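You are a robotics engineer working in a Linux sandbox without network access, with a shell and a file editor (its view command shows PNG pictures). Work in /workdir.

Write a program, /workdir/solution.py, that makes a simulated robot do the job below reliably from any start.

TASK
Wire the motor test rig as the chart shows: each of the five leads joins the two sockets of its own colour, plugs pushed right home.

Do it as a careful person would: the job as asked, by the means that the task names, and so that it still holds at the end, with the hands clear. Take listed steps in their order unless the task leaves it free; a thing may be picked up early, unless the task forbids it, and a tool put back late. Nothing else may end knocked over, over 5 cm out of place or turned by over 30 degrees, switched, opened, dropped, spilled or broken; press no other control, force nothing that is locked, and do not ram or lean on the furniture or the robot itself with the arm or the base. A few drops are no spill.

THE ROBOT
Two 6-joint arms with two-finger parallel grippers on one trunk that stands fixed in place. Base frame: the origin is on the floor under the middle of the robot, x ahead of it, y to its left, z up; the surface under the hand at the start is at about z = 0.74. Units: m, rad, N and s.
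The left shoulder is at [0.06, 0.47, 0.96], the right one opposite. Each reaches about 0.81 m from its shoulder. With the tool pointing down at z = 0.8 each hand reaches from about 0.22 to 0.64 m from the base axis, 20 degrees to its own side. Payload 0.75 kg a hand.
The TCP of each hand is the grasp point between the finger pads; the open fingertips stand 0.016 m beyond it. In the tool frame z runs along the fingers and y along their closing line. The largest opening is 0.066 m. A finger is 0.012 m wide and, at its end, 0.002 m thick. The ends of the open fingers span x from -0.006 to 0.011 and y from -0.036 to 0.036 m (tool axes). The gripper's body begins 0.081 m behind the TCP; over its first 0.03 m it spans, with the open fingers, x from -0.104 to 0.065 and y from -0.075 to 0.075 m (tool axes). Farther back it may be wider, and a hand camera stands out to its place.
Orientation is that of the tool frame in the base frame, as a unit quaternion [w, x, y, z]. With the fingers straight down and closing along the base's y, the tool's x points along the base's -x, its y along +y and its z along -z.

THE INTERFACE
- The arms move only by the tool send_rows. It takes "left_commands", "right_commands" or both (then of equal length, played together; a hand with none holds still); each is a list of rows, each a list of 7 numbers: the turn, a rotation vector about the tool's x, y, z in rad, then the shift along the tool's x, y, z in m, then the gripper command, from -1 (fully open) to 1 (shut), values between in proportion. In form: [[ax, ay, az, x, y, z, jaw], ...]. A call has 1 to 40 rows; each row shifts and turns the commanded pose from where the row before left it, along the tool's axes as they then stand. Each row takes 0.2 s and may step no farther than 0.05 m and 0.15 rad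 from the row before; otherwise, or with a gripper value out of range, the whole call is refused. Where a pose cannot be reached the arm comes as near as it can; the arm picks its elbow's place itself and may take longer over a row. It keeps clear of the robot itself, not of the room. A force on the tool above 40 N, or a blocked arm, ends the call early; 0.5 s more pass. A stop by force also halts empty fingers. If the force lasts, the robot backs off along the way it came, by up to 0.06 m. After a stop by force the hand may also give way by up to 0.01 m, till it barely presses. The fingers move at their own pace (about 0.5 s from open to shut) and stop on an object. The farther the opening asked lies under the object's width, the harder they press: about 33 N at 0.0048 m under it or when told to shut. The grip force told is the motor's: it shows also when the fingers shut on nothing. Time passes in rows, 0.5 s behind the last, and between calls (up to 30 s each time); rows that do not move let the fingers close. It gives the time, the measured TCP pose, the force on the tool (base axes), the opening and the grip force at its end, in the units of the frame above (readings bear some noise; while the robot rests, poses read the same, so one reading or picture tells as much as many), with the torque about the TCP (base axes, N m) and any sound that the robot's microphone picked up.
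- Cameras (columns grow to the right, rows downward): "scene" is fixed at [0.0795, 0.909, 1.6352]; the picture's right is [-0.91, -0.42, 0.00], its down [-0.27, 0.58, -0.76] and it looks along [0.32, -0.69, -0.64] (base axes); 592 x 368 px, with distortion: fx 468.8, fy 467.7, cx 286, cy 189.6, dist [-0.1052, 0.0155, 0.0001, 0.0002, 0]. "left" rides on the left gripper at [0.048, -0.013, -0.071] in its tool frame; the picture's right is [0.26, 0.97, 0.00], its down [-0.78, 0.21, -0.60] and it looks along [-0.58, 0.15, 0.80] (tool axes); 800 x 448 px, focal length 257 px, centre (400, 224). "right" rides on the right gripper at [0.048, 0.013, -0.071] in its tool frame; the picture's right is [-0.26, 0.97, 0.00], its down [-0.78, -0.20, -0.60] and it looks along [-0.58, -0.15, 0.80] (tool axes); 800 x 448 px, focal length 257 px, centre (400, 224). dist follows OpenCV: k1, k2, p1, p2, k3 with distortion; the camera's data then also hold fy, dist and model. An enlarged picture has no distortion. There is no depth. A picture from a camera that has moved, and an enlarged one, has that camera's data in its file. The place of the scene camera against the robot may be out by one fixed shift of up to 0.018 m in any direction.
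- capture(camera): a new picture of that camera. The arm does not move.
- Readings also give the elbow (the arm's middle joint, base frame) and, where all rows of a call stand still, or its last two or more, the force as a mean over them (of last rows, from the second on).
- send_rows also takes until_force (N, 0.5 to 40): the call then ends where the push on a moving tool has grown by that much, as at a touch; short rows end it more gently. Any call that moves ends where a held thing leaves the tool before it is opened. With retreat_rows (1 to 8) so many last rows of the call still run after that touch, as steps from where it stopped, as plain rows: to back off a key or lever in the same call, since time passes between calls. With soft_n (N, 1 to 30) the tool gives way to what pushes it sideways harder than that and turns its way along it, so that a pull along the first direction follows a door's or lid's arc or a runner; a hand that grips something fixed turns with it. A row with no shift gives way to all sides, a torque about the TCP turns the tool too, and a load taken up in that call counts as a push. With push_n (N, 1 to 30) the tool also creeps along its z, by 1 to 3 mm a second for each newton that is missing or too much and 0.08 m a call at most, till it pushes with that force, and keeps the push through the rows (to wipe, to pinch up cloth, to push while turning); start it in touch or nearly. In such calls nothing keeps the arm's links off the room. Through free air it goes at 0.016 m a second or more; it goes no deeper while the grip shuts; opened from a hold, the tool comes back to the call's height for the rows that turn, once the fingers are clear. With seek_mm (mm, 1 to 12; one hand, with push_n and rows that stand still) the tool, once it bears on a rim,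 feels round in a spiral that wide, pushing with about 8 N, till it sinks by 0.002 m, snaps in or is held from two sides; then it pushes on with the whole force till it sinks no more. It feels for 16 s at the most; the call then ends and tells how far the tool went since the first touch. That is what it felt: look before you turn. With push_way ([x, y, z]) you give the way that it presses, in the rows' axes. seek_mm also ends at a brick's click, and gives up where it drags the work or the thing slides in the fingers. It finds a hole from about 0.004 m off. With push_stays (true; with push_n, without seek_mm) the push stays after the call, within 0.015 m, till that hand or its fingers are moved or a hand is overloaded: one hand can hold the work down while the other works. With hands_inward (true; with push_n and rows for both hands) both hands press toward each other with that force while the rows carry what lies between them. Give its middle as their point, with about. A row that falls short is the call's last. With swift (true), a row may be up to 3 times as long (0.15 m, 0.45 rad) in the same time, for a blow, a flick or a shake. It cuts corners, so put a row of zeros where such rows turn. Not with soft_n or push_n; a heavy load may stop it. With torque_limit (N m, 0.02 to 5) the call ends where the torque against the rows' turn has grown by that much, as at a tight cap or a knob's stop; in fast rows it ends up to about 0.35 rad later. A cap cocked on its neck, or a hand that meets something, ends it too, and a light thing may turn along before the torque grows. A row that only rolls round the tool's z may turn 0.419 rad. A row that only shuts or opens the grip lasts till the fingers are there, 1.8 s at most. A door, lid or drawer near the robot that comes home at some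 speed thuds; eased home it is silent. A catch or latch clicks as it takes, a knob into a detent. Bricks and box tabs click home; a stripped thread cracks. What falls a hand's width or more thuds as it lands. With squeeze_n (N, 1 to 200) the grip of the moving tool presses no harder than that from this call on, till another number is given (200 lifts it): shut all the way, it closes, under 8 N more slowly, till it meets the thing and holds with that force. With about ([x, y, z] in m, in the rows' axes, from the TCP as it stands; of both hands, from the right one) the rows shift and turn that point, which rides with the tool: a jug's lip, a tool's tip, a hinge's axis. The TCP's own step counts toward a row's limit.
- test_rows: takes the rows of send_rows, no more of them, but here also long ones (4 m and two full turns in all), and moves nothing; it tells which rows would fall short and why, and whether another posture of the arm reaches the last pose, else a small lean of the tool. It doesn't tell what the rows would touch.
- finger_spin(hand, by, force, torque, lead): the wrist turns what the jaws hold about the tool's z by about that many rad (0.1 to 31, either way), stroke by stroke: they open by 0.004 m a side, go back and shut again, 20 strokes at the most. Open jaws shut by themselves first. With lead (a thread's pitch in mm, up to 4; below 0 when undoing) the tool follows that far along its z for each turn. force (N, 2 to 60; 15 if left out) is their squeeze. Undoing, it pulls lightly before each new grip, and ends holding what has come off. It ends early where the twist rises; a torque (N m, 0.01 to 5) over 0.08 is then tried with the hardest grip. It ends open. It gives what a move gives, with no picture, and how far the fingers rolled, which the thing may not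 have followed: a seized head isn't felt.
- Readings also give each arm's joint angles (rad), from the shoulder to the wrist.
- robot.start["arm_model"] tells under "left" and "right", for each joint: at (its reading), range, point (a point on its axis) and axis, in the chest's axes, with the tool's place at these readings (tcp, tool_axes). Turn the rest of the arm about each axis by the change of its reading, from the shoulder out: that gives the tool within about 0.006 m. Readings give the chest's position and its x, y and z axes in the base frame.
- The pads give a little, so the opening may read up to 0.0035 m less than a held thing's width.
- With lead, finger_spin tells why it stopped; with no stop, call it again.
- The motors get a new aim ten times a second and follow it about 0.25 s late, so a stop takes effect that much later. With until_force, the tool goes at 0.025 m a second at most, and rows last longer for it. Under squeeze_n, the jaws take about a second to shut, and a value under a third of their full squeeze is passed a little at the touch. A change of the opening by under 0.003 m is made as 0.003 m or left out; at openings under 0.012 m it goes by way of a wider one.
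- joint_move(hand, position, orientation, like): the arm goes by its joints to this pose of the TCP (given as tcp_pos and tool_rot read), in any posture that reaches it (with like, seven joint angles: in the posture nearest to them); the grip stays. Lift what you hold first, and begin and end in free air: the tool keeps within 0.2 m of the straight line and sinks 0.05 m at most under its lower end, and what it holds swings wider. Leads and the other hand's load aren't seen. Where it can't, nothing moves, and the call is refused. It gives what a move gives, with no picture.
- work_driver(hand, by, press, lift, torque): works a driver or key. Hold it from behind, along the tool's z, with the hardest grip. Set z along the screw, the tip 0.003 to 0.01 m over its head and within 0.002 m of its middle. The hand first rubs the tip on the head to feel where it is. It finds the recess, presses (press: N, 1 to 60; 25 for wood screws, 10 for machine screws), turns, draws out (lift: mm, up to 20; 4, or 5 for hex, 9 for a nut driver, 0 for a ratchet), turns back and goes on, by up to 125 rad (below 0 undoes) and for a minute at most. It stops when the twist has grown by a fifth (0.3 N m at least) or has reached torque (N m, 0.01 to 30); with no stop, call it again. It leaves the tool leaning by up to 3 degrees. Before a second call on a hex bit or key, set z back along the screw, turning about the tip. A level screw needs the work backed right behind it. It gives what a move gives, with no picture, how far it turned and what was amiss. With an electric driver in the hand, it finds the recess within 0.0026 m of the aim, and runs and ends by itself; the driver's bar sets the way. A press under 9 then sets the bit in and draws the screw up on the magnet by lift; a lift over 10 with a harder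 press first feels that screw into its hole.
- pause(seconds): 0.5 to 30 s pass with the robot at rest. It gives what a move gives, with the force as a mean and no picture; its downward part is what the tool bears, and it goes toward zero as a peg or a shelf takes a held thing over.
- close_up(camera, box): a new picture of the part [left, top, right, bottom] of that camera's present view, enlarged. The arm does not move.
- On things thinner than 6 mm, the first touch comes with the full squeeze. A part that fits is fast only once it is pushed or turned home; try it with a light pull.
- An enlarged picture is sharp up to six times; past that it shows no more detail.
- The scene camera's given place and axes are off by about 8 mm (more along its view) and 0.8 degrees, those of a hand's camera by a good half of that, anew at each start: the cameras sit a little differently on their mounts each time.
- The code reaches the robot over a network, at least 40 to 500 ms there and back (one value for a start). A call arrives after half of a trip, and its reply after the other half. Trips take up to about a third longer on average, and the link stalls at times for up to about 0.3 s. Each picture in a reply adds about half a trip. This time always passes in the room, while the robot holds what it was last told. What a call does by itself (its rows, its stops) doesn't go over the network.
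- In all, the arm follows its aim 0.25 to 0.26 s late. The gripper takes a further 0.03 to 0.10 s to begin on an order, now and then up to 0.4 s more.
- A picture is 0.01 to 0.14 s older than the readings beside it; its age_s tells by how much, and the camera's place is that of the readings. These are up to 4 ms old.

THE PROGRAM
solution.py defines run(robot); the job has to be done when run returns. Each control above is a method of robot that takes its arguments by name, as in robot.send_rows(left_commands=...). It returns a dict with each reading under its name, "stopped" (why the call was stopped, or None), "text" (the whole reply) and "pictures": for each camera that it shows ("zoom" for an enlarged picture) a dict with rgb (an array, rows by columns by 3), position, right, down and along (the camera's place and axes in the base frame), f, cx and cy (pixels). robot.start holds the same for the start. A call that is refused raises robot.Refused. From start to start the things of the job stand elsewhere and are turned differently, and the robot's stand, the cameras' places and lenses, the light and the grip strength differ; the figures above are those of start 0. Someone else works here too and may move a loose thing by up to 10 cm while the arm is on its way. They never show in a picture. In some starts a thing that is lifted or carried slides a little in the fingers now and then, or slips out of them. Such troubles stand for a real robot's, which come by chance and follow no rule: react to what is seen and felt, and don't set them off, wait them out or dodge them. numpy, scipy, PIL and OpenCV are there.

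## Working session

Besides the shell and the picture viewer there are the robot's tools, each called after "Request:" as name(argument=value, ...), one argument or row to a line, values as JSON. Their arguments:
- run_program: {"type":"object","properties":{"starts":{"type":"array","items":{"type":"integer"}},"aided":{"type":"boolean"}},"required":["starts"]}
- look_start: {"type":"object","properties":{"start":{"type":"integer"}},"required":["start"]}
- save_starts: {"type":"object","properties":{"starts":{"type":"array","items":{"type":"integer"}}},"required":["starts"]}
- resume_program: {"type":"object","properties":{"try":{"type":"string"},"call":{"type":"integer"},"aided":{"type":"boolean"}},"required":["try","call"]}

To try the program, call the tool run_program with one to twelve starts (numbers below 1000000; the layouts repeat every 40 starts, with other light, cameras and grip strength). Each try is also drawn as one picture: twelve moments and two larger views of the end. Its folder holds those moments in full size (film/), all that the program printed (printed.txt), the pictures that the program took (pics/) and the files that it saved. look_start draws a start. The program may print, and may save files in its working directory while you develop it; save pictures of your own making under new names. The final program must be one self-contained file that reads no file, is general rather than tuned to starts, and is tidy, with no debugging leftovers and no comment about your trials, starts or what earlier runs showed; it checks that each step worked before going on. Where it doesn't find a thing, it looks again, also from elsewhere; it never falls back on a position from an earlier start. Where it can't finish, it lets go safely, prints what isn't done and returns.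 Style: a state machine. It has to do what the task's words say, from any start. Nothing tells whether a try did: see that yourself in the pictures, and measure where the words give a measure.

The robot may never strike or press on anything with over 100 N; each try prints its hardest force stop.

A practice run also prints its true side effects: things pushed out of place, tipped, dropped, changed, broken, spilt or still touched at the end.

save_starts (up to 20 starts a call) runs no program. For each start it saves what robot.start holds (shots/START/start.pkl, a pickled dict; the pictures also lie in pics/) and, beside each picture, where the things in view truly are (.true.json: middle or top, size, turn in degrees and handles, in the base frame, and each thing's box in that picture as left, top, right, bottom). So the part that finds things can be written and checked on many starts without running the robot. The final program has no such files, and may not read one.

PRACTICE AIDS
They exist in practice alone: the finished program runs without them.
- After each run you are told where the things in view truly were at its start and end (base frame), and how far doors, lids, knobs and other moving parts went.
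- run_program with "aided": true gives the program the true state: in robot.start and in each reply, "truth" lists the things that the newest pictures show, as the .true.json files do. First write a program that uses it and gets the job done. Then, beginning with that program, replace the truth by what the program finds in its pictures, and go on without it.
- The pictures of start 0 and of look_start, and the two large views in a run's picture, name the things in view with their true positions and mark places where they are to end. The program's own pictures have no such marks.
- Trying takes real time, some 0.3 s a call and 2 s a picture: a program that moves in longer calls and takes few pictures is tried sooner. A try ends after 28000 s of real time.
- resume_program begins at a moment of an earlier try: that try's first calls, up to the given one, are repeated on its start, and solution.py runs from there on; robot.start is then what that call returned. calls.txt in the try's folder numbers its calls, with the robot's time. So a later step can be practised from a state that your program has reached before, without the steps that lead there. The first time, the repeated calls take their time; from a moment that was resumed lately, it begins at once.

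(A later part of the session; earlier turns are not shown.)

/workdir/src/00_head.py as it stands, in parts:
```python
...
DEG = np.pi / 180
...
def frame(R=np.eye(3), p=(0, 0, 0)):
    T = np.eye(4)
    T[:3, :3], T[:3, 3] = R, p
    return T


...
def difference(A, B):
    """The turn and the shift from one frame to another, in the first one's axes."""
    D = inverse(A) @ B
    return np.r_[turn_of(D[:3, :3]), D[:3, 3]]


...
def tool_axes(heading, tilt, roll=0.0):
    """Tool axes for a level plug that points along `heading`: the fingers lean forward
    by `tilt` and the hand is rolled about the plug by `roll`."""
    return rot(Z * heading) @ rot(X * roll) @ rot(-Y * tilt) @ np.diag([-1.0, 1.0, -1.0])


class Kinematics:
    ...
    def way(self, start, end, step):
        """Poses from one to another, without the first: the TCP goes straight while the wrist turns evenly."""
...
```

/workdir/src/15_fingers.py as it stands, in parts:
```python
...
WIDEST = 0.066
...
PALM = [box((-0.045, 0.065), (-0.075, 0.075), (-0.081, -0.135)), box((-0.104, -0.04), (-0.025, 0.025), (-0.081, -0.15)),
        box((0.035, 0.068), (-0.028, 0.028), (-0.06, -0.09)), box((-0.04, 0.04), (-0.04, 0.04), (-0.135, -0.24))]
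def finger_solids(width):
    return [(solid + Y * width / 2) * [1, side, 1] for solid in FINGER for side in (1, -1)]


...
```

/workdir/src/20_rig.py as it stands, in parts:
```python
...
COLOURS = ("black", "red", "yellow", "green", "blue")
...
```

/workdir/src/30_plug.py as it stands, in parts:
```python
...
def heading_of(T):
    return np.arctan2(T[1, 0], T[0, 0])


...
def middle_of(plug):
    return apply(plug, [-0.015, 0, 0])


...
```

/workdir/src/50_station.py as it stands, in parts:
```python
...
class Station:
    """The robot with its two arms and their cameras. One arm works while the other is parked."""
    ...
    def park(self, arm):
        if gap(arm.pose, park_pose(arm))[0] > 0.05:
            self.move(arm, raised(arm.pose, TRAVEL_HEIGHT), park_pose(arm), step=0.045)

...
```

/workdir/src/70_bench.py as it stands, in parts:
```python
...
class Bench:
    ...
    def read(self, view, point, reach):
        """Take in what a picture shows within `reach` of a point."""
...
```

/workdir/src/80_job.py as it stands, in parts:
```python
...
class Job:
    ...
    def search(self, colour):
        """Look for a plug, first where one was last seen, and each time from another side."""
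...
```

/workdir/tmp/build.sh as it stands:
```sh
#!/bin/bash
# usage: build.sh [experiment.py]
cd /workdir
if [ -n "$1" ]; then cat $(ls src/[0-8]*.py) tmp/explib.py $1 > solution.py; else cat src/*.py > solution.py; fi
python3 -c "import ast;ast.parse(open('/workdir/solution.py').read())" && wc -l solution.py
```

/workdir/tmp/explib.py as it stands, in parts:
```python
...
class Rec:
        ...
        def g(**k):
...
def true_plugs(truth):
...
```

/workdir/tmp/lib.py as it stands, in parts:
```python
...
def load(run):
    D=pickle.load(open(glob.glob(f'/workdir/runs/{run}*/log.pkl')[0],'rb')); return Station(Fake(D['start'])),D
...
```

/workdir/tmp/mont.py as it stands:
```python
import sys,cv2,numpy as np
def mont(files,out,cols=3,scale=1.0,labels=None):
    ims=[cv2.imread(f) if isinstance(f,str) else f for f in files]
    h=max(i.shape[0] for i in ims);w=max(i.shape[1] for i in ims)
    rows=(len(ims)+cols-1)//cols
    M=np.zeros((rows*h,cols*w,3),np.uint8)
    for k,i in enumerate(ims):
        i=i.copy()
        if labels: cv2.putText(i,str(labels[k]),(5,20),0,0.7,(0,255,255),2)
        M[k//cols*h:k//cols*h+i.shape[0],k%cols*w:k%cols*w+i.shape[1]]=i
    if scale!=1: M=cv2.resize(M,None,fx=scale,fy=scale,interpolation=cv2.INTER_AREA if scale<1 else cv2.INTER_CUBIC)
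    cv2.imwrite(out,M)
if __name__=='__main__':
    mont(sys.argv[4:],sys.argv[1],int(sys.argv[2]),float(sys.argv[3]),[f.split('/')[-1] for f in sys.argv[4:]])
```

View /workdir/start0/pics/000_scene.png

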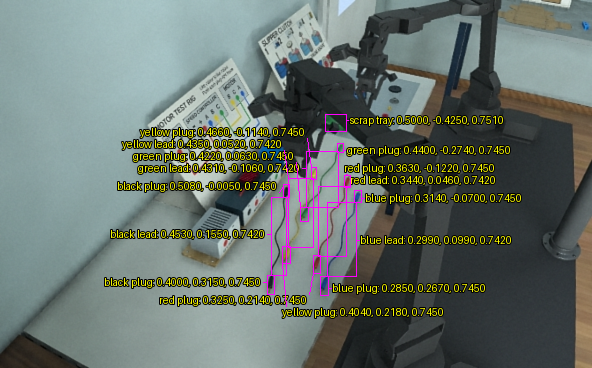

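```bash
cd /workdir; grep -v '^\.' runs/011_start0/trace.txt | grep -v sight | cut -c1-260; cat tmp/e7.py; cat tmp/d5.py tmp/pv.py
```

```text
13 survey 5 4 [-0.0099  0.5407  0.0572  0.7793] [-1.7 -5.  -1.1 45.2  3.8 36.5 -0.9 -0.1 -0.5 -0.8  0.6  1.6] [ 0.0434 -0.0188 -0.0709] 0.9416666666666667
26 survey 5 4 [0.0038 0.5471 0.065  0.7806] [  1.3  -8.1   3.1  -3.9 -14.6 -23.    0.8   0.7  -0.3  -0.2   0.    1.4] [ 0.0445  0.0121 -0.0689] 0.8916666666666667
49 scan [('green', '442.9 -270.5', np.float64(0.96), np.float64(0.09)), ('yellow', '468.2 -110.5', np.float64(0.78), np.float64(0.0)), ('black', '509.4 -1.2', np.float64(0.96), np.float64(0.0)), ('red', '365.0 -117.1', np.float64(0.86), np.float64(0.05)), ('bl
49 take black 509.4 -1.2 -71 -> 2 left 30 16  [0. 0. 0. 0.]
58   grip 19 [0. 0. 0. 0.] off -0.2 -0.3 2.0 w 0.0102 held -0.5 0.5 -3.0 pitch 0 0.88
65   line held -1.5 -0.8 0.6 pitch -2 0.89 roll 0 tip -15.0 -1.3 -0.2
71   in -4.2 -0.2 -0.5 |0.1 -0.4 0.7 |1.6 -1.2 0.8 |3.2 -1.1 0.8
77   push 5.9/11 9.1/18 10.7/18 11.0/25 15.3/21 snap 15.4 -1.3 2.3
81 socket 0.99 0.79 2.0 0.2
83 take black 383.2 381.8 82 -> 1 left 20 0  [0.13 0.13 0.13 0.12]
86 gone
86 search black
88 take black 383.6 382.1 82 -> 1 left 20 0  [0.12 0.12 0.12 0.11]
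97   grip 19 [0.05 0.04 0.04 0.02] off -0.2 0.4 1.1 w 0.0096 held 1.3 0.6 -6.2 pitch -6 0.46
104   line held -0.8 0.2 -0.2 pitch -1 0.88 roll 0 tip -14.6 -0.6 -1.1
110   in -3.6 -0.0 0.4 |-0.7 0.3 -0.6 |2.7 -0.2 1.1 |4.4 -0.1 0.9
116   push 5.4/17 9.0/11 10.7/18 12.0/25 16.2/16 snap 16.1 -0.5 1.3
120 socket 0.97 0.84 2.0 0.7
129 take green 441.9 -270.6 -87 -> 8 right 25 0  [0.12 0.11 0.11 0.07]
138   grip 19 [0. 0. 0. 0.] off -0.8 -0.9 0.9 w 0.0096 held -1.7 0.2 -0.5 pitch -2 0.71
145   line held 0.4 -0.9 -0.3 pitch 0 0.85 roll 0 tip -13.7 -0.9 0.5
153   MISS -4.2 0.5 -0.2 |-1.9 0.2 -1.1 |-2.0 1.4 -2.3 |-1.9 1.6 -2.5 |-1.8 1.6 -2.5 |-1.7 1.7 -2.6
160   line held 0.4 0.5 -0.1 pitch 0 0.88 roll 0 tip -13.4 0.2 0.8
166   in -2.3 0.1 -0.3 |-0.2 0.0 0.4 |3.0 -0.3 0.3
172   push 4.6/14 9.4/10 10.8/22 11.8/25 16.0/21 snap 16.0 -0.2 0.6
176 socket 1.0 0.8 0.0 1.0
179 take green 423.0 78.4 66 -> 6 right 35 0  [0.13 0.12 0.19 0.08]
189   grip 23 [0.03 0.   0.13 0.  ] off -1.7 -0.5 1.4 w 0.0096 held 0.9 -0.1 -0.9 pitch -1 0.51
196   line held 0.0 0.0 0.0 pitch 0 0.19 roll 16 tip -15.5 0.0 -0.8
204   in -4.8 0.4 0.2 |-1.5 0.8 -0.1 |-1.4 1.1 -0.3 |-1.4 2.5 -1.9 |3.0 0.9 -1.6 |3.2 0.9 -1.7
212 STOP stops so far: 1 | stopped in row 2 (right hand): the arm was blocked; the commanded pose is now the measured one
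213   push 3.4/21 3.8/18 7.1/21 7.3/30 7.6/33 7.6/32 7.6/31 7.8/28 NO SNAP 7.6 0.7 -0.4
214 socket 0.7 0.0 14.0 14.0
220   line held -0.7 -0.1 1.4 pitch 1 0.57 roll 16 tip -14.7 0.3 5.0
228   MISS -4.1 -0.1 -0.4 |-2.2 1.2 0.2 |-2.1 1.8 -0.3 |-1.7 2.4 -1.1 |-1.7 2.7 -1.5 |-1.8 3.0 -2.3
235   line held 0.0 0.0 0.0 pitch 0 0.36 roll 16 tip -14.9 -0.0 2.2
245   MISS -1.2 1.4 3.4 |-0.2 0.0 3.6 |-0.1 -0.7 0.2 |-0.0 -0.4 0.1 |1.0 0.1 -1.1 |1.3 0.5 -1.3
252   line held 0.0 0.0 0.0 pitch 0 0.29 roll 16 tip -15.0 0.2 1.6
259   in -4.3 0.8 -2.3 |-0.5 0.3 -2.1 |1.5 0.7 -2.2 |2.3 0.8 -1.8 |3.2 0.8 -1.7
266 STOP stops so far: 2 | stopped in row 2 (right hand): the arm was blocked; the commanded pose is now the measured one
267   push 3.4/21 3.5/17 7.3/16 7.7/27 8.4/22 8.7/30 9.3/28 NO SNAP 9.5 0.3 -0.0
268 socket 0.7 0.0 12.0 12.0
274   line held 0.0 0.0 0.0 pitch 0 0.21 roll 16 tip -13.9 0.1 1.9
282   MISS -4.6 2.0 -0.3 |-1.7 2.8 -0.2 |-1.9 4.8 -1.2 |-1.8 4.9 -1.2 |-1.4 5.6 -1.3 |-1.3 5.8 -1.3
289   line held 0.0 0.0 0.0 pitch 0 0.43 roll 16 tip -14.6 0.1 1.7
296   in -4.7 -1.1 0.4 |-0.3 -1.8 0.6 |0.5 -1.2 -0.1 |2.2 0.0 -0.4 |4.1 0.2 -0.4
303   push 5.3/18 8.1/14 10.1/21 11.2/25 11.7/27 16.0/27 snap 15.8 -0.4 0.9
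307 socket 0.93 0.68 0.0 1.7
309 take yellow 467.3 -110.5 -79 -> 7 right 20 8  [0.14 0.12 0.14 0.08]
318   grip 19 [0. 0. 0. 0.] off -0.5 0.0 1.5 w 0.0099 held -1.2 0.0 -1.2 pitch -2 0.9
324   line held 0.2 -0.2 -0.2 pitch -1 0.88 roll 8 tip -14.4 -0.7 -0.4
331   in -3.8 0.9 0.2 |-1.1 -0.6 -0.4 |-0.2 0.2 0.1 |2.5 0.2 0.6 |4.0 0.3 0.7
340   push 6.0/14 7.6/17 7.7/25 8.0/30 8.1/28 8.5/31 9.0/32 15.3/31 snap 15.2 -0.1 2.5
344 socket 0.99 0.91 1.0 0.9
347 take yellow 412.7 165.7 73 -> 5 left 25 0  [0.35 0.31 0.27 0.22]
350 gone
350 search yellow
352 take yellow 412.7 165.2 73 -> 5 left 25 0  [0.4  0.37 0.36 0.27]
355 gone
355 take yellow 412.4 163.8 -104 -> 5 left 30 0  [0.25 0.22 0.32 0.12]
358 gone
358 take yellow 413.0 165.1 73 -> 5 left 25 0  [0.11 0.21 0.05 0.27]
361 gone
361 take yellow 413.0 166.0 -104 -> 5 left 30 0  [0.24 0.18 0.29 0.06]
364 gone
364 take yellow 413.1 165.0 73 -> 5 left 25 0  [0.11 0.21 0.05 0.29]
367 gone
367 search yellow
369 take yellow 412.9 165.6 73 -> 5 left 25 0  [0.38 0.34 0.35 0.25]
378   grip 19 [0.23 0.32 0.2  0.3 ] off 0.0 0.9 3.3 w 0.0096 held -2.0 -0.0 -9.1 pitch -36 0.0
385   line held -2.0 -0.6 -4.6 pitch -9 0.7 roll -16 tip -39.4 -31.3 -2.2
391   line held -0.2 0.2 -0.1 pitch -0 0.9 roll -16 tip -14.8 -1.5 1.6
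398   in -4.0 0.0 0.4 |-0.8 -0.6 0.5 |-0.6 -1.6 -0.4 |1.7 -1.4 -0.2 |3.1 -1.8 -0.0
406   push 3.7/22 4.0/22 7.8/20 8.5/26 8.9/28 9.6/31 17.4/24 snap 17.6 -0.7 2.3
410 socket 0.98 0.78 2.0 0.7
412 take blue 315.0 -66.3 -85 -> 9 right 15 0  [0. 0. 0. 0.]
422   grip 19 [0. 0. 0. 0.] off -0.8 -1.0 0.6 w 0.0096 held -0.8 -0.3 0.1 pitch -1 0.91
429   line held -0.3 -0.0 -0.1 pitch 0 0.87 roll 0 tip -14.7 0.3 0.1
436   in -3.9 -0.4 -0.0 |-0.9 0.2 0.7 |-0.0 0.4 0.3 |2.7 0.2 1.1 |4.3 0.2 1.1
442   push 7.5/14 8.8/22 9.7/25 10.5/23 14.7/24 snap 14.6 0.1 1.5
446 socket 1.0 0.95 0.0 1.0
449 search blue
463 take blue 318.8 32.3 113 -> 4 left 20 8  [0. 0. 0. 0.]
472   grip 19 [0. 0. 0. 0.] off 1.2 0.4 1.4 w 0.0099 held -1.1 0.1 1.6 pitch -2 0.83
479   line held -0.4 0.2 -0.1 pitch -1 0.89 roll -16 tip -14.9 -1.0 0.3
486   in -4.3 -0.3 -0.0 |-1.6 0.2 -1.6 |-1.2 -0.4 -1.1 |-0.7 -1.0 -0.9 |3.4 -0.8 -0.5
499 STOP stops so far: 3, the hardest at 40 N | stopped in row 2 (left hand): the force on the tool passed its limit at 40 N (the readings are from after the stop); the commanded pose is now the measured one
500   push 3.4/18 3.5/24 3.7/25 7.5/17 7.7/35 7.8/36 7.8/34 7.9/34 8.0/33 8.0/33 8.1/33 8.2/30 8.3/40 NO SNAP 8.2 -0.7 0.5
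501 socket 0.84 0.85 9.0 7.5
505 socket 0.99 0.94 6.0 6.9
517   push 9.6/13 10.4/23 10.8/23 11.7/22 15.8/23 snap 15.8 -0.4 0.4
521 socket 1.0 0.93 0.0 0.5
523 take red 326.0 209.7 96 -> 0 left 15 0  [0.12 0.12 0.1  0.08]
532   grip 19 [0. 0. 0. 0.] off -1.7 1.4 0.8 w 0.0099 held -1.9 0.0 0.3 pitch -2 0.96
539   line held 0.3 0.4 -0.0 pitch 1 0.88 roll 0 tip -14.0 -0.9 -0.6
545   in -3.8 -0.1 -0.4 |0.3 -0.1 0.2 |2.3 0.8 0.6 |3.6 0.7 0.6
552   push 4.5/15 8.5/11 9.8/25 10.3/26 10.8/24 15.7/20 snap 15.6 0.7 1.7
556 socket 1.0 0.91 -1.0 0.1
559 search red
565 take red 358.9 26.7 -103 -> 3 left 25 0  [0.12 0.12 0.12 0.12]
575   grip 19 [0. 0. 0. 0.] off 0.5 -0.6 0.5 w 0.0099 held -1.6 0.8 1.4 pitch 0 0.85
582   line held 0.1 -0.5 -0.8 pitch -0 0.89 roll -8 tip -14.0 -2.1 -0.6
590   in -4.0 0.6 0.6 |-0.3 -0.3 -0.0 |0.1 -0.6 -0.2 |0.2 -0.5 -0.3 |0.3 -0.6 -0.6 |6.9 -0.1 0.6
598   push 8.1/18 8.7/22 9.4/27 10.0/30 10.4/28 10.9/34 14.8/19 snap 14.6 -0.3 0.8
602 socket 0.99 0.91 0.0 0.9
605 socket 1.0 0.8 -2.0 -1.2
608 socket 0.95 0.78 -2.0 -1.6
611 socket 0.88 0.79 -2.0 -1.0
614 socket 1.0 0.92 0.0 0.4
617 socket 1.0 0.95 -1.0 0.6
620 socket 0.99 0.95 0.0 0.4
623 socket 1.0 0.87 -1.0 0.6
627 socket 1.0 0.94 -1.0 0.6
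630 socket 1.0 0.72 -2.0 0.4
633 socket 1.0 0.81 -2.0 -1.0
634 END [0, 1, 2, 3, 4, 5, 6, 7, 8, 9] picks 18 troubles 0
import re
def run(robot):
    st=Station(robot); out=[]
    for a in st.arms.values(): st.park(a)
    a=st.arms['left']
    def probe(y,z,hd,tl,rl,jaw=0.45):
        R=tool_axes(hd*DEG,tl*DEG,rl*DEG); x0=0.3
        for step in(0.01,0.001):
            xs=x0-step*np.arange(0,20 if step>.005 else 12)
            poses=a.kinematics.way(a.command,frame(R,[0.3,y,0.85]),0.2)[::2]+[frame(R,[0.3,y,z])]+[frame(R,[x,y,z]) for x in xs]
            rows=[[*map(float,difference(p,q)),jaw] for p,q in zip([a.command]+poses,poses)]
            r=robot.test_rows(left_commands=rows); m=re.search(r'\(row (\d+): ([^;]*)',r['text'])
            if not m: return 'free'
            if 'body' not in m[2]: return '%.3f?'%poses[int(m[1])-1][0,3]
            x0=poses[int(m[1])-1][0,3]+step
        return '%.3f'%x0
    for z in(0.745,0.752,0.76,0.77,0.785,0.8): print('z',z,[probe(0.2,z,-90,15,rl) for rl in(-30,-15,0,15,30,45,60)])
    for tl in(0,25,35): print('tilt',tl,[probe(0.2,0.752,-90,tl,rl) for rl in(-30,-15,0,15,30,45,60)])
    for jaw in(-1,1): print('jaw',jaw,[probe(0.2,0.752,-90,15,rl,jaw) for rl in(-30,-15,0,15,30,45,60)])
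    print('hd90',[probe(0.28,0.752,90,15,-rl) for rl in(-30,-15,0,15,30,45,60)])
    print('hd0',[probe(0.2,0.752,0,-tl,0) for tl in(-30,-15,0,15,30,45)])
exec(open('tmp/lib.py').read())
st,D=load(sys.argv[1])
for rng in sys.argv[2:]:
    lo,hi=map(int,rng.split('-')); first=None; print('--',rng)
    for i in range(lo,hi):
        c=D['log'][i]
        if c['name']!='send_rows': continue
        h=[k for k in c['args'] if 'commands' in k][0].split('_')[0]; r=c['reply']; K=st.arms[h].kinematics; T=reading_pose(r,h)
        if first is None: first=T; print(h,joints(r,h).round(2))
        print(i,'p',mm(T[:3,3]-first[:3,3]),'| r',mm(turn_of(T[:3,:3]@first[:3,:3].T)),'| F',r[h+'_ft_force'],r[h+'_ft_torque'],'| lag',np.round(1000*(K.solve(c['cmd'][h],True)-K.solve(T,True))).astype(int),r.get('heard',''))
exec(open('/workdir/tmp/lib.py').read())
# pv.py RUN cols scale idx...   (idx: the last picture taken before that call number)
st,D=load(sys.argv[1]); P=[i for i,c in enumerate(D['log']) if c['reply'].get('pictures')]
sel=[max(p for p in P if p<=int(a)) for a in sys.argv[4:]]
if not sel: print(P)
else: mont([(255*(picture(D,i)['rgb'][::-1,::-1,::-1]/255.)**0.75).astype(np.uint8) for i in sel],'/workdir/tmp/o.png',int(sys.argv[2]),float(sys.argv[3]),sel)
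```

```bash
cd /workdir; python3 tmp/d5.py 011_start0 68-77 201-213 328-340 483-500 511-517 | cut -c1-200
```

```text
-- 68-77
left [ 0.76  0.71  1.54 -0.74  0.58  1.24]
68 p 0.0 0.0 0.0 | r 0.0 0.0 0.0 | F [-8.9, 7.0, 3.1] [-0.07, -0.05, -0.02] | lag [ -2   3   1 -19  -4  17] 
69 p 1.4 -0.9 0.0 | r -0.2 -3.8 -0.0 | F [-7.6, 5.2, 3.4] [0.03, 0.1, 0.0] | lag [ -9   3  -2 -12  -3   6] 
70 p 3.0 -0.8 -0.1 | r 2.3 -6.4 -1.5 | F [-10.0, 6.1, 2.4] [-0.03, 0.05, 0.0] | lag [-21   0  -4 -13  -6   4] 
71 p 5.7 -0.8 0.4 | r 9.7 -6.6 -5.5 | F [-9.8, 4.8, 2.1] [0.11, 0.07, -0.09] | lag [-28  -4  -2 -20 -11  15] 
72 p 8.9 -0.9 1.1 | r 5.4 -8.5 1.5 | F [-16.2, 8.0, 3.2] [-0.12, 0.06, -0.04] | lag [-37  -5  -3 -24 -14   6] 
73 p 10.5 -0.8 0.6 | r 4.2 -6.5 -0.9 | F [-16.8, 4.2, 4.2] [0.2, 0.35, 0.16] | lag [-47  -4 -14 -30 -11   5] 
74 p 10.9 -0.9 0.3 | r 8.5 -2.1 -7.9 | F [-23.2, 9.5, 3.7] [0.01, 0.13, 0.0] | lag [-58  -4 -18 -43 -14  19] 
75 p 15.1 -0.9 1.7 | r 3.4 -10.3 1.0 | F [-19.8, 5.5, 1.8] [0.0, 0.28, 0.12] | lag [-64  -9 -10 -41 -17   7] snap
76 p 15.3 -1.1 1.5 | r 3.8 -6.6 7.3 | F [-10.5, 9.3, 5.1] [-0.1, -0.12, -0.01] | lag [-6  3  1 -5 -9 -2] 
-- 201-213
right [ 0.89  0.88  1.25 -0.7   0.52  1.52]
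201 p 0.0 0.0 0.0 | r 0.0 0.0 0.0 | F [-18.1, -13.8, 5.5] [0.1, -0.1, -0.08] | lag [-34   1  -2 -40 -15  26] 
202 p 4.3 -1.7 -0.2 | r -1.3 -13.0 2.0 | F [-12.7, -6.7, 3.2] [-0.16, 0.11, -0.03] | lag [-45  -2  -7 -18  -7   9] 
203 p 4.5 -1.7 -0.2 | r -1.2 -11.2 2.3 | F [-14.9, -6.5, 2.9] [-0.14, 0.12, -0.09] | lag [-55  -3  -7 -28  -8  15] 
204 p 4.7 -1.5 -0.1 | r -0.1 -8.1 -1.1 | F [-16.7, -11.6, 5.1] [0.1, -0.04, 0.03] | lag [-41   3  -6 -32 -11  20] 
205 p 5.1 -1.6 0.0 | r -0.0 -6.3 -0.9 | F [-16.5, -5.4, 5.1] [-0.16, 0.03, -0.22] | lag [-53   1  -7 -42 -12  26] 
206 p 8.4 -2.3 0.9 | r 0.7 -17.5 2.0 | F [-18.0, -9.4, 4.7] [0.06, 0.11, 0.15] | lag [-63   0 -10 -27  -5  16] 
207 p 8.6 -2.0 1.0 | r 1.4 -9.1 1.3 | F [-26.0, -14.1, 7.2] [0.1, 0.13, 0.12] | lag [-80   4 -19 -44  -8  20] 
208 p 8.8 -1.8 0.9 | r 0.5 -12.3 -3.6 | F [-28.4, -15.0, 9.0] [0.14, 0.2, 0.08] | lag [-95   1 -19 -38 -13   7] 
209 p 8.8 -1.6 1.1 | r 0.5 -12.3 -3.6 | F [-28.0, -14.4, 7.0] [0.15, 0.26, 0.07] | lag [-96   1 -19 -38 -13   7] 
210 p 8.9 -1.5 1.0 | r -0.6 -10.9 0.4 | F [-28.6, -11.4, 6.4] [0.04, 0.14, 0.15] | lag [-108    0  -20  -49  -13   17] 
211 p 9.1 -1.3 1.0 | r 2.5 -10.5 -2.8 | F [-26.3, -5.3, 6.5] [-0.14, 0.42, -0.13] | lag [-121   -2  -21  -53  -13   12] 
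212 p 8.8 -1.7 1.1 | r -1.9 -10.5 -2.1 | F [-2.2, -3.9, 1.2] [0.09, 0.05, 0.04] | lag [-136   -2  -25  -57  -17   13] 
-- 328-340
right [ 0.72  0.78  1.34 -0.24  0.67  0.92]
328 p 0.0 0.0 0.0 | r 0.0 0.0 0.0 | F [-12.8, -9.5, 3.4] [0.1, -0.12, -0.05] | lag [-11  12 -11 -19   0  10] 
329 p 2.6 0.0 0.2 | r -2.5 -7.9 1.1 | F [-13.5, -8.0, 3.1] [-0.05, 0.14, -0.07] | lag [-25   8 -12 -13  -2   4] 
330 p 4.2 0.0 0.4 | r 3.5 -4.1 2.4 | F [-17.2, -6.9, 4.7] [-0.03, 0.18, -0.02] | lag [-34   7 -14 -33  -5  16] 
331 p 6.1 -0.3 0.3 | r 2.8 -12.6 5.8 | F [-12.3, -6.0, 2.0] [0.05, 0.14, 0.08] | lag [-32   7 -19 -21   7  11] 
332 p 7.7 -0.1 0.7 | r -0.8 -6.1 3.5 | F [-15.3, -6.3, 2.3] [0.03, 0.13, 0.07] | lag [-43   4 -14 -31 -10  14] 
333 p 7.8 0.0 0.6 | r -0.8 -6.1 3.5 | F [-23.0, -9.5, 4.0] [0.08, 0.01, 0.13] | lag [-56   5 -23 -34 -11   9] 
334 p 8.1 0.0 0.6 | r -1.6 -6.4 7.5 | F [-27.4, -11.6, 4.1] [0.12, -0.03, 0.13] | lag [-66   4 -25 -41 -15  15] 
335 p 8.2 0.1 0.4 | r -1.2 -6.3 5.5 | F [-26.0, -8.3, 4.0] [-0.13, 0.26, -0.01] | lag [-77   2 -28 -45 -18  12] 
336 p 8.6 0.1 0.3 | r -1.2 -6.3 5.5 | F [-29.7, -8.3, 5.2] [0.04, 0.45, -0.03] | lag [-87   0 -29 -51 -22  12] 
337 p 9.1 0.2 0.5 | r -2.8 -8.1 3.0 | F [-30.5, -9.2, 3.3] [-0.09, 0.56, -0.18] | lag [-99  -2 -31 -51 -28   5] 
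338 p 15.2 -0.3 2.2 | r 7.0 -22.7 3.9 | F [-30.2, -5.4, 0.7] [-0.03, 0.25, 0.01] | lag [-103   -4  -29  -53  -16    9] snap
339 p 15.3 0.0 2.2 | r 3.0 -3.6 -5.8 | F [-13.4, -9.2, 5.5] [0.01, -0.12, -0.1] | lag [ -5  12  -5 -13   0   4] 
-- 483-500
left [ 0.77  0.83  1.3  -0.18  0.55  0.85]
483 p 0.0 0.0 0.0 | r 0.0 0.0 0.0 | F [-14.7, 11.6, 5.7] [-0.11, -0.11, 0.05] | lag [-17  -2  -2  -6 -19  -5] 
484 p 0.4 -0.5 0.1 | r -1.6 -2.1 -2.1 | F [-15.5, 9.0, 5.6] [0.14, 0.13, 0.19] | lag [-32  -2  -8 -11 -18  -5] 
485 p 4.4 -0.4 0.3 | r -3.9 -8.3 -1.8 | F [-10.4, 3.1, 3.0] [0.2, 0.29, 0.02] | lag [-44  -8  -5 -13 -19  -4] 
486 p 4.4 -0.5 0.3 | r -4.3 -8.1 0.1 | F [-15.7, 8.4, 3.5] [-0.08, 0.01, -0.05] | lag [-41  -4  -9 -12 -17  -7] 
487 p 4.6 -0.5 0.3 | r -2.0 -8.4 -1.4 | F [-21.1, 11.3, 4.7] [-0.18, 0.05, 0.03] | lag [-53  -6 -10 -15 -23  -6] 
488 p 4.8 -0.4 0.3 | r -1.1 -6.9 -5.6 | F [-22.7, 10.5, 4.1] [-0.02, -0.02, 0.02] | lag [-64  -8 -11 -25 -29   4] 
489 p 8.4 0.0 1.5 | r -3.5 -17.0 -4.8 | F [-15.8, 4.1, 2.6] [0.34, 0.47, -0.1] | lag [-72 -10  -9 -21 -26   0] 
490 p 8.8 -0.1 1.5 | r -1.6 -10.6 -3.1 | F [-31.1, 14.1, 6.6] [-0.11, 0.06, -0.03] | lag [-88  -6 -20 -28 -34  -3] 
491 p 8.9 -0.2 1.5 | r -2.0 -8.4 -1.4 | F [-32.1, 14.7, 6.8] [-0.09, 0.04, -0.04] | lag [-88  -7 -19 -30 -36  -4] 
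492 p 8.9 -0.1 1.3 | r -2.0 -8.4 -1.4 | F [-30.3, 14.3, 6.5] [-0.1, -0.01, -0.06] | lag [-88  -7 -20 -30 -35  -4] 
493 p 9.0 -0.1 1.3 | r -2.0 -8.4 -1.4 | F [-30.5, 13.5, 7.3] [-0.08, 0.07, -0.06] | lag [-88  -7 -19 -30 -35  -4] 
494 p 9.1 -0.2 1.3 | r -2.0 -8.4 -1.4 | F [-29.9, 12.7, 7.3] [-0.1, 0.02, -0.03] | lag [-88  -7 -19 -30 -36  -4] 
495 p 9.1 -0.2 1.3 | r -2.0 -8.4 -1.4 | F [-29.4, 13.4, 7.4] [-0.08, -0.02, -0.1] | lag [-88  -7 -19 -30 -35  -4] 
496 p 9.2 -0.2 1.3 | r -2.0 -8.4 -1.4 | F [-29.7, 12.3, 7.0] [-0.07, -0.01, -0.05] | lag [-88  -7 -19 -30 -36  -4] 
497 p 9.3 -0.1 1.2 | r -1.1 -8.9 -5.3 | F [-28.0, 9.5, 6.6] [0.18, 0.48, 0.01] | lag [-99  -8 -22 -37 -39   2] 
498 p 9.4 -0.2 1.3 | r 0.4 -8.7 -3.0 | F [-36.6, 15.6, 6.8] [-0.16, 0.16, 0.0] | lag [-112  -10  -23  -37  -46   -3] 
499 p 9.4 -0.2 1.4 | r 2.2 -6.1 -0.8 | F [-1.9, 1.8, 1.5] [-0.09, -0.06, 0.04] | lag [-113  -11  -19  -38  -51   -5] 
-- 511-517
left [ 0.77  0.82  1.31 -0.27  0.52  0.95]
511 p 0.0 0.0 0.0 | r 0.0 0.0 0.0 | F [-11.2, 4.8, 4.3] [0.25, 0.31, 0.07] | lag [-35   9 -19  -8  -7  -1] 
512 p 0.8 0.2 0.2 | r 0.5 1.7 -2.2 | F [-19.9, 10.4, 4.4] [-0.07, -0.04, 0.07] | lag [-46   8 -20 -19 -12   8] 
513 p 1.2 0.3 0.2 | r 0.5 1.7 -2.2 | F [-20.6, 8.8, 4.2] [0.23, 0.24, 0.1] | lag [-58   8 -24 -23 -15   7] 
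514 p 2.1 0.0 0.1 | r 0.9 -0.5 -3.9 | F [-20.4, 5.7, 4.9] [0.29, 0.44, 0.11] | lag [-70   5 -25 -25 -17   7] 
515 p 6.0 0.6 0.4 | r -2.4 -9.1 -7.7 | F [-22.2, 7.6, 0.6] [0.12, 0.28, -0.04] | lag [-78   2 -26 -27 -10  12] snap
516 p 6.3 0.3 0.7 | r -0.9 2.4 3.6 | F [-12.2, 11.1, 4.6] [-0.06, -0.15, 0.11] | lag [-2 13 -9 -1 -2  2] 
```

```bash
cd /workdir; cat > tmp/n1.py <<'E'
exec(open('tmp/lib.py').read())
import json
for s in range(30):
    T=json.load(open(glob.glob(f'shots/{s}/pics/*scene*.true.json')[0]))
    T=T if isinstance(T,list) else T.get('things',T)
    P=true_plugs(T); out=[]
    for c in COLOURS:
        ps=[p for cc,p in P if cc==c]
        if ps and min(middle_of(p)[0] for p in ps)<0.275: out.append(c+' '+' / '.join('%.3f %.2f %4.0f'%(*middle_of(p)[:2],heading_of(p)/DEG) for p in ps))
    if out: print(s,len(P),' | '.join(out))
E
python3 tmp/n1.py; grep -l "push_n\|soft_n" tmp/e*.py; grep -h "push_n\|soft_n" tmp/e*.py | cut -c1-220
```

```text
1 10 blue 0.269 0.06   95 / 0.294 -0.27  -85
3 10 blue 0.293 0.16   83 / 0.250 -0.17  -97
4 10 red 0.262 0.14   61 / 0.253 -0.18  -90 | blue 0.247 0.27   88 / 0.222 -0.05  -85
6 10 blue 0.276 -0.02   88 / 0.258 -0.35  -92
9 10 blue 0.239 0.15   95 / 0.267 -0.18  -83
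10 10 blue 0.291 0.05   83 / 0.246 -0.28  -99
11 10 blue 0.256 0.12   88 / 0.241 -0.21  -92
13 10 green 0.273 0.15  103 / 0.364 -0.17  -81 | blue 0.228 0.20   99 / 0.275 -0.13  -81
19 10 blue 0.236 0.21   97 / 0.272 -0.12  -85
20 10 blue 0.280 0.14   88 / 0.266 -0.19  -92
22 10 blue 0.229 0.20   97 / 0.263 -0.13  -83
23 10 blue 0.268 0.07   92 / 0.279 -0.26  -88
26 10 blue 0.279 0.20   83 / 0.243 -0.12  -97
27 8 blue 0.198 -0.24  -95
tmp/e3.py
tmp/e4.py
    r=st.send(a,[np.zeros(6)]*3,push_n=20,seek_mm=4,push_way=[float(x) for x in G[:3,:3].T@X]); print(r['text']); print(np.round((a.pose-S@G)[:3,3]*1000,1))
        r=st.send(a,[np.zeros(6)]*(3 if mode=='seek' else 15),push_n=20,push_way=way,**(dict(seek_mm=4) if mode=='seek' else {})); print('  ',brief(r),r['clock']-t); print('  ',np.round((a.pose-S@G)[:3,3]*1000,1),a.force
```

```bash
cd /workdir; python3 tmp/pv.py 011_start0 3 0.6 96 188 195 213 234 377 349 354 384; grep -v '^\.' runs/011_start4/trace.txt | grep -v sight | cut -c1-200 | head -60
```

```text
15 survey 5 4 [0.0098 0.4503 0.0693 0.7801] [  1.8   2.7  -6.5 -36.    2.3 -22.7  -6.8  -7.    0.3  -0.8   0.3   0.8] [ 0.0499 -0.0139 -0.0729] 0.8583333333333333
28 survey 5 4 [-0.0024  0.4452  0.0643  0.7797] [  9.5   5.2  -0.9 -30.   -0.5  78.    3.3  -2.5   1.1  -1.3  -0.5   0.5] [ 0.0484  0.0123 -0.0627] 0.825
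51 scan [('yellow', '371.2 -195.5', np.float64(0.96), np.float64(0.0)), ('black', '409.5 -65.5', np.float64(0.9), np.float64(0.02)), ('red', '254.4 -177.0', np.float64(0.97), np.float64(0.0)), ('green
51 take yellow 415.3 133.1 76 -> 5 left 20 -16  [0. 0. 0. 0.]
60   grip 27 [0.24 0.22 0.25 0.17] off -0.5 -0.1 1.5 w 0.01 held 3.7 0.3 -5.5 pitch -2 0.69
67   line held -4.4 0.3 2.3 pitch -1 0.65 roll 0 tip -17.4 1.3 2.1
74   in -4.5 -0.2 -0.3 |0.7 0.2 -0.0 |1.2 0.1 -0.0 |2.7 -0.1 0.1 |3.9 -0.0 0.2
82 STOP stops so far: 1 | stopped in row 2 (left hand): the arm was blocked; the commanded pose is now the measured one
83   push 4.1/16 7.2/11 7.6/24 8.4/27 8.7/25 9.4/24 9.8/33 9.8/33 NO SNAP 10.2 -0.2 1.0
84 socket 0.55 0.61 8.0 5.7
88 socket 0.99 0.92 6.0 5.6
99   push 9.8/15 9.9/15 11.0/20 15.1/24 snap 14.8 -1.0 0.1
103 socket 0.99 0.89 1.0 1.1
106 take yellow 369.7 -227.9 -65 -> 7 right 25 0  [0.12 0.12 0.11 0.11]
115   grip 19 [0. 0. 0. 0.] off -1.3 -1.9 -0.9 w 0.0098 held -1.2 -0.5 0.7 pitch 0 0.74
122   line held -0.8 -0.1 0.6 pitch -1 0.83 roll 0 tip -15.0 -1.5 0.6
130   MISS -3.4 0.6 0.4 |-1.1 -0.0 -0.5 |-0.8 0.9 -0.1 |-0.5 0.9 -0.2 |-0.5 0.9 -0.4 |-0.0 0.8 -0.1
137   line held 0.0 0.0 0.0 pitch 0 0.36 roll 0 tip -12.6 1.2 7.0
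143   line held 0.0 0.0 0.0 pitch 0 0.38 roll 0 tip -13.9 -0.5 0.6
150   in -4.1 0.4 1.9 |-0.7 0.1 1.8 |1.5 -0.3 0.6 |2.2 -0.0 0.7 |3.8 -0.1 0.5
159 STOP stops so far: 2 | stopped in row 2 (right hand): the arm was blocked; the commanded pose is now the measured one
160   push 4.0/12 6.5/11 7.9/19 8.1/22 8.2/24 8.6/26 9.1/23 9.4/31 10.5/27 NO SNAP 10.3 0.4 0.9
161 socket 0.84 0.31 9.0 7.7
165 socket 0.99 0.92 5.0 5.9
177   push 9.7/16 10.0/19 10.5/21 11.0/25 15.0/22 snap 14.6 1.4 -0.6
181 socket 0.99 0.89 -1.0 0.5
186 take black 409.9 -66.7 -83 -> 2 left 20 16  [0.25 0.25 0.25 0.21]
195   grip 19 [0.01 0.   0.01 0.  ] off -0.6 0.8 2.0 w 0.0098 held 1.2 0.4 -2.9 pitch -1 0.73
202   line held -0.2 -0.1 0.9 pitch -0 0.91 roll 0 tip -14.0 -0.3 0.5
208   in -3.8 0.1 0.6 |-0.1 0.5 -0.6 |1.9 -0.1 0.1 |4.4 0.1 0.4
214   push 5.4/15 8.9/12 10.8/19 12.0/24 16.0/20 snap 15.8 -0.1 0.5
218 socket 0.87 0.77 0.0 0.0
220 take black 361.8 265.0 100 -> 1 left 15 -8  [0.12 0.12 0.12 0.1 ]
229   grip 19 [0. 0. 0. 0.] off -2.1 1.4 0.7 w 0.0098 held -1.4 0.3 -2.2 pitch -1 0.83
236   line held -0.5 0.3 0.8 pitch -1 0.85 roll 0 tip -14.5 -0.3 1.2
242   in -3.4 0.5 -0.7 |0.3 -0.5 -0.2 |3.1 0.2 0.2
248   push 5.2/12 9.5/9 11.4/20 12.5/22 16.4/19 snap 16.2 0.6 0.3
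252 socket 0.88 0.78 -2.0 -0.0
254 take green 329.8 294.5 87 -> 6 left 25 0  [0.01 0.   0.01 0.  ]
263   grip 19 [0. 0. 0. 0.] off -1.0 0.2 0.4 w 0.0096 held -0.4 0.1 -0.8 pitch -1 0.59
270   line held 0.3 0.2 0.2 pitch -0 0.67 roll -16 tip -13.0 1.3 0.4
276   in -3.2 0.7 0.3 |-0.8 -0.1 0.5 |2.1 0.2 0.5 |3.3 0.1 0.6
283   push 4.6/16 8.6/15 10.0/20 10.8/21 11.2/22 15.4/23 snap 15.2 0.3 1.1
287 socket 1.0 0.8 0.0 1.0
289 take green 317.9 -96.5 -30 -> 8 right 25 0  [0.12 0.12 0.11 0.09]
299   grip 19 [0. 0. 0. 0.] off -1.1 -2.6 0.3 w 0.0096 held -1.4 -0.7 0.4 pitch -1 0.52
306   line held 0.0 -0.1 -0.0 pitch -0 0.8 roll 0 tip -13.6 0.6 0.6
312   in -4.2 0.3 0.6 |-0.3 0.7 0.4 |2.0 0.0 0.4 |3.0 -0.0 0.7
319   push 4.0/14 7.9/10 9.0/18 10.3/20 10.8/26 15.2/19 snap 15.0 0.3 0.6
323 socket 1.0 0.8 0.0 1.0
326 take red 263.7 140.1 62 -> 0 left 20 0  [0. 0. 0. 0.]
331 STOP left hand out of reach, approached as far as the arm can: row 1 (row 1: the arm would meet the robot's body; short by 0.004 m and 0.0 rad) | stops so far: 2
336 take red 263.7 140.4 62 -> 0 left 20 0  [0. 0. 0. 0.]
342 STOP left hand out of reach, approached as far as the arm can: row 1 (row 1: the arm would meet the robot's body; short by 0.008 m and 0.0 rad) | stops so far: 2
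347 take red 263.7 140.2 62 -> 0 left 20 0  [0. 0. 0. 0.]
353 STOP left hand out of reach, approached as far as the arm can: row 1 (row 1: the arm would meet the robot's body; short by 0.008 m and 0.0 rad) | stops so far: 2
358 take red 263.6 140.3 61 -> 0 left 20 0  [0. 0. 0. 0.]
363 STOP left hand out of reach, approached as far as the arm can: row 1 (row 1: the arm would meet the robot's body; short by 0.003 m and 0.0 rad) | stops so far: 2
368 take red 263.6 140.1 62 -> 0 left 20 0  [0. 0. 0. 0.]
373 STOP left hand out of reach, approached as far as the arm can: row 1 (row 1: the arm would meet the robot's body; short by 0.005 m and 0.0 rad) | stops so far: 2
```

View /workdir/tmp/o.png

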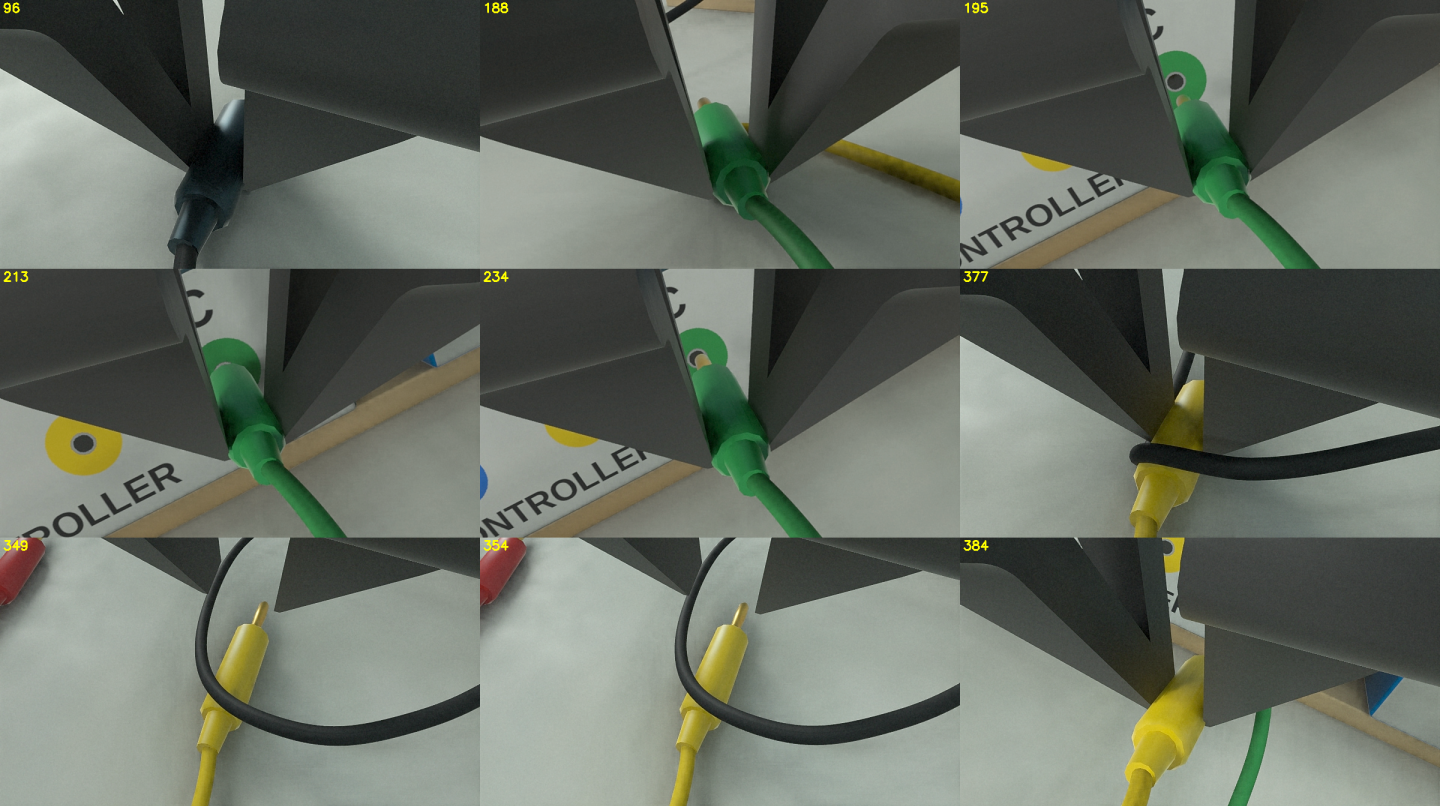

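```bash
cd /workdir; cat > tmp/e8.py <<'E'
import re
def run(robot):
    st=Station(robot); out=[]
    for a in st.arms.values(): st.park(a)
    a=st.arms['left']
    def probe(y,z,hd,tl,rl,jaw=0.45):
        R=tool_axes(hd*DEG,tl*DEG,rl*DEG); x0=0.34
        for step in(0.012,0.0015):
            xs=x0-step*np.arange(0,19 if step>.005 else 10)
            poses=a.kinematics.way(a.command,frame(R,[0.34,y,0.85]),0.2)[::2]+[frame(R,[0.34,y,z])]+[frame(R,[x,y,z]) for x in xs]
            rows=[[*map(float,difference(p,q)),jaw] for p,q in zip([a.command]+poses,poses)]
            try: r=robot.test_rows(left_commands=rows)
            except robot.Refused as e: return None,str(e)
            m=re.search(r'\(row (\d+): ([^;]*)',r['text'])
            if not m: return None,'free'
            if 'body' not in m[2]: return None,m[2]
            x0=poses[int(m[1])-1][0,3]+step
        return x0,'body'
    for z in(0.752,0.79,0.83):
        for hd in (0,-30,-60,-90,-120,-150,60,90,120):
            for tl in(12,30):
                for rl in(-45,-30,-15,0,15,30,45):
                    if z>0.76 and (abs(rl) in(15,45) or hd>0): continue
                    out.append((0.25,z,hd,tl,rl)+probe(0.25,z,hd,tl,rl))
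    pickle.dump(out,open('guard.pkl','wb')); print(len(out),sum(o[5] is not None for o in out))
E
tmp/build.sh tmp/e8.py
```

```text
1618 solution.py
```

Request:
run_program(
  starts=[4],
)

```text
start 4: the program ran to its end; ended at 55 s after 369 calls; force stops 0; side effects: none; picture: runs/014_start4/film.png
truly, at the start (base frame, m): blue lead middle [0.226, 0.111, 0.745]; blue plug middle [0.247, 0.277, 0.746], turned 179.0 degrees; blue plug middle [0.222, -0.057, 0.746], turned 5.0 degrees; red lead middle [0.236, -0.014, 0.743]; red plug middle [0.264, 0.143, 0.746], turned -109.0 degrees; red plug middle [0.253, -0.18, 0.745], turned -172.0 degrees; green lead middle [0.32, 0.129, 0.742]; green plug middle [0.328, 0.298, 0.745], turned 178.0 degrees; green plug middle [0.314, -0.04, 0.745], turned -1.0 degrees; black lead middle [0.388, 0.1, 0.742]; black plug middle [0.368, 0.268, 0.745], turned -177.0 degrees; black plug middle [0.409, -0.068, 0.745], turned 9.0 degrees; yellow lead middle [0.386, -0.029, 0.744]; yellow plug middle [0.416, 0.137, 0.746], turned -125.0 degrees; yellow plug middle [0.369, -0.197, 0.745], turned -2.0 degrees; wiring chart middle [0.645, 0.04, 0.873], turned -90.0 degrees
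truly, at the end (base frame, m): blue lead middle [0.226, 0.111, 0.745]; blue plug middle [0.247, 0.277, 0.746], turned 179.0 degrees; blue plug middle [0.222, -0.057, 0.746], turned 5.0 degrees; red lead middle [0.236, -0.014, 0.743]; red plug middle [0.264, 0.143, 0.746], turned -109.0 degrees; red plug middle [0.253, -0.18, 0.745], turned -172.0 degrees; green lead middle [0.32, 0.129, 0.742]; green plug middle [0.328, 0.298, 0.745], turned 178.0 degrees; green plug middle [0.314, -0.04, 0.745], turned -1.0 degrees; black lead middle [0.388, 0.1, 0.742]; black plug middle [0.368, 0.268, 0.745], turned -177.0 degrees; black plug middle [0.409, -0.068, 0.745], turned 9.0 degrees; yellow lead middle [0.386, -0.029, 0.744]; yellow plug middle [0.416, 0.137, 0.746], turned -125.0 degrees; yellow plug middle [0.369, -0.197, 0.745], turned -2.0 degrees; clutch nut middle [0.26, -0.52, 0.746], turned -90.0 degrees
198 168
```

```bash
cd /workdir; cat > tmp/n2.py <<'E'
exec(open('tmp/lib.py').read())
G=pickle.load(open('runs/014_start4/guard.pkl','rb'))
for z in(0.752,0.79,0.83):
  for tl in(12,30):
    for hd in sorted({g[2] for g in G}):
        r=[g for g in G if g[1]==z and g[2]==hd and g[3]==tl]
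        if r: print(z,tl,'%4d'%hd,' '.join('%5s'%('%.0f'%(g[5]*1000) if g[5] else '-') for g in r))
print({g[6] for g in G})
D=[g for g in G if g[5]]
def minx(g,pts,wall,top,rad=0):
    P=pts@tool_axes(g[2]*DEG,g[3]*DEG,g[4]*DEG).T; up=np.maximum(P[:,2]+g[1]-top,0); ok=up<rad+1e-9
    return np.max(wall+np.sqrt(rad**2-up[ok]**2)-P[ok,0])
pts=np.vstack([np.linspace(a,b,12) for s in finger_solids(WIDEST)+PALM for a,b in itertools.combinations(s,2)])
y=np.array([g[5] for g in D])
for top in(0.8,0.82,0.84,0.86,0.88,0.9,1.0):
  for rad in(0,0.02):
    e=y-np.array([minx(g,pts,0,top,rad) for g in D]); print(top,rad,np.median(e).round(4),e.std().round(4),e.min().round(3),e.max().round(3))
E
python3 tmp/n2.py
```

```text
0.752 12 -150   199   198   207   214   222     -   297
0.752 12 -120   204   205   217   237   256     -   306
0.752 12  -90   208   210   219   247     -   286   300
0.752 12  -60   205   217   231   252   272   285   307
0.752 12  -30   222   229   240   248   256   264   280
0.752 12    0   252   252   252   252   252   252   252
0.752 12   60   303     -   271   252   231   216   204
0.752 12   90   307   286     -   247   217   207   207
0.752 12  120   307   271   258   237   217   205   204
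0.752 30 -150   196   195   198   200     -     -   259
0.752 30 -120   205   205   210   225     -     -   285
0.752 30  -90   207   211   228   247     -   283     -
0.752 30  -60   214   228   247   270     -   294   324
0.752 30  -30   246   252   258   264   271   286   320
0.752 30    0   286     -     -   268   268   268   282
0.752 30   60   324     -   282   266   247   226   214
0.752 30   90   301   283     -   247   229   210   207
0.752 30  120   285   253     -     -   211   205   205
0.79 12 -150   196   211     -
0.79 12 -120   207   228     -
0.79 12  -90   211   231   282
0.79 12  -60   213   240   282
0.79 12  -30   205   232   256
0.79 12    0   210   208   222
0.79 30 -150   199   200     -
0.79 30 -120   208   222     -
0.79 30  -90   211   232   282
0.79 30  -60   222   247   294
0.79 30  -30   252   262   277
0.79 30    0     -   268   270
0.83 12 -150   189   199     -
0.83 12 -120   200   210     -
0.83 12  -90   205   214   238
0.83 12  -60   205   214   243
0.83 12  -30   195   204   229
0.83 12    0   204   184   200
0.83 30 -150   192   199     -
0.83 30 -120   204   210     -
0.83 30  -90   210   216     -
0.83 30  -60   204   217     -
0.83 30  -30   190   208   247
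0.83 30    0     -   187   222
{'joint 6 at its end (1 is at the shoulder)', 'free', 'body', "the arm can't take that pose from this posture", 'joint 4 at its end (1 is at the shoulder)'}Traceback (most recent call last):
  File "/workdir/tmp/n2.py", line 17, in <module>
    e=y-np.array([minx(g,pts,0,top,rad) for g in D]); print(top,rad,np.median(e).round(4),e.std().round(4),e.min().round(3),e.max().round(3))
                  ~~~~^^^^^^^^^^^^^^^^^
  File "/workdir/tmp/n2.py", line 12, in minx
    return np.max(wall+np.sqrt(rad**2-up[ok]**2)-P[ok,0])
           ~~~~~~^^^^^^^^^^^^^^^^^^^^^^^^^^^^^^^^^^^^^^^^
    return _wrapreduction(a, np.maximum, 'max', axis, None, out,
                          keepdims=keepdims, initial=initial, where=where)
    return ufunc.reduce(obj, axis, dtype, out, **passkwargs)
           ~~~~~~~~~~~~^^^^^^^^^^^^^^^^^^^^^^^^^^^^^^^^^^^^^
ValueError: zero-size array to reduction operation maximum which has no identity
```

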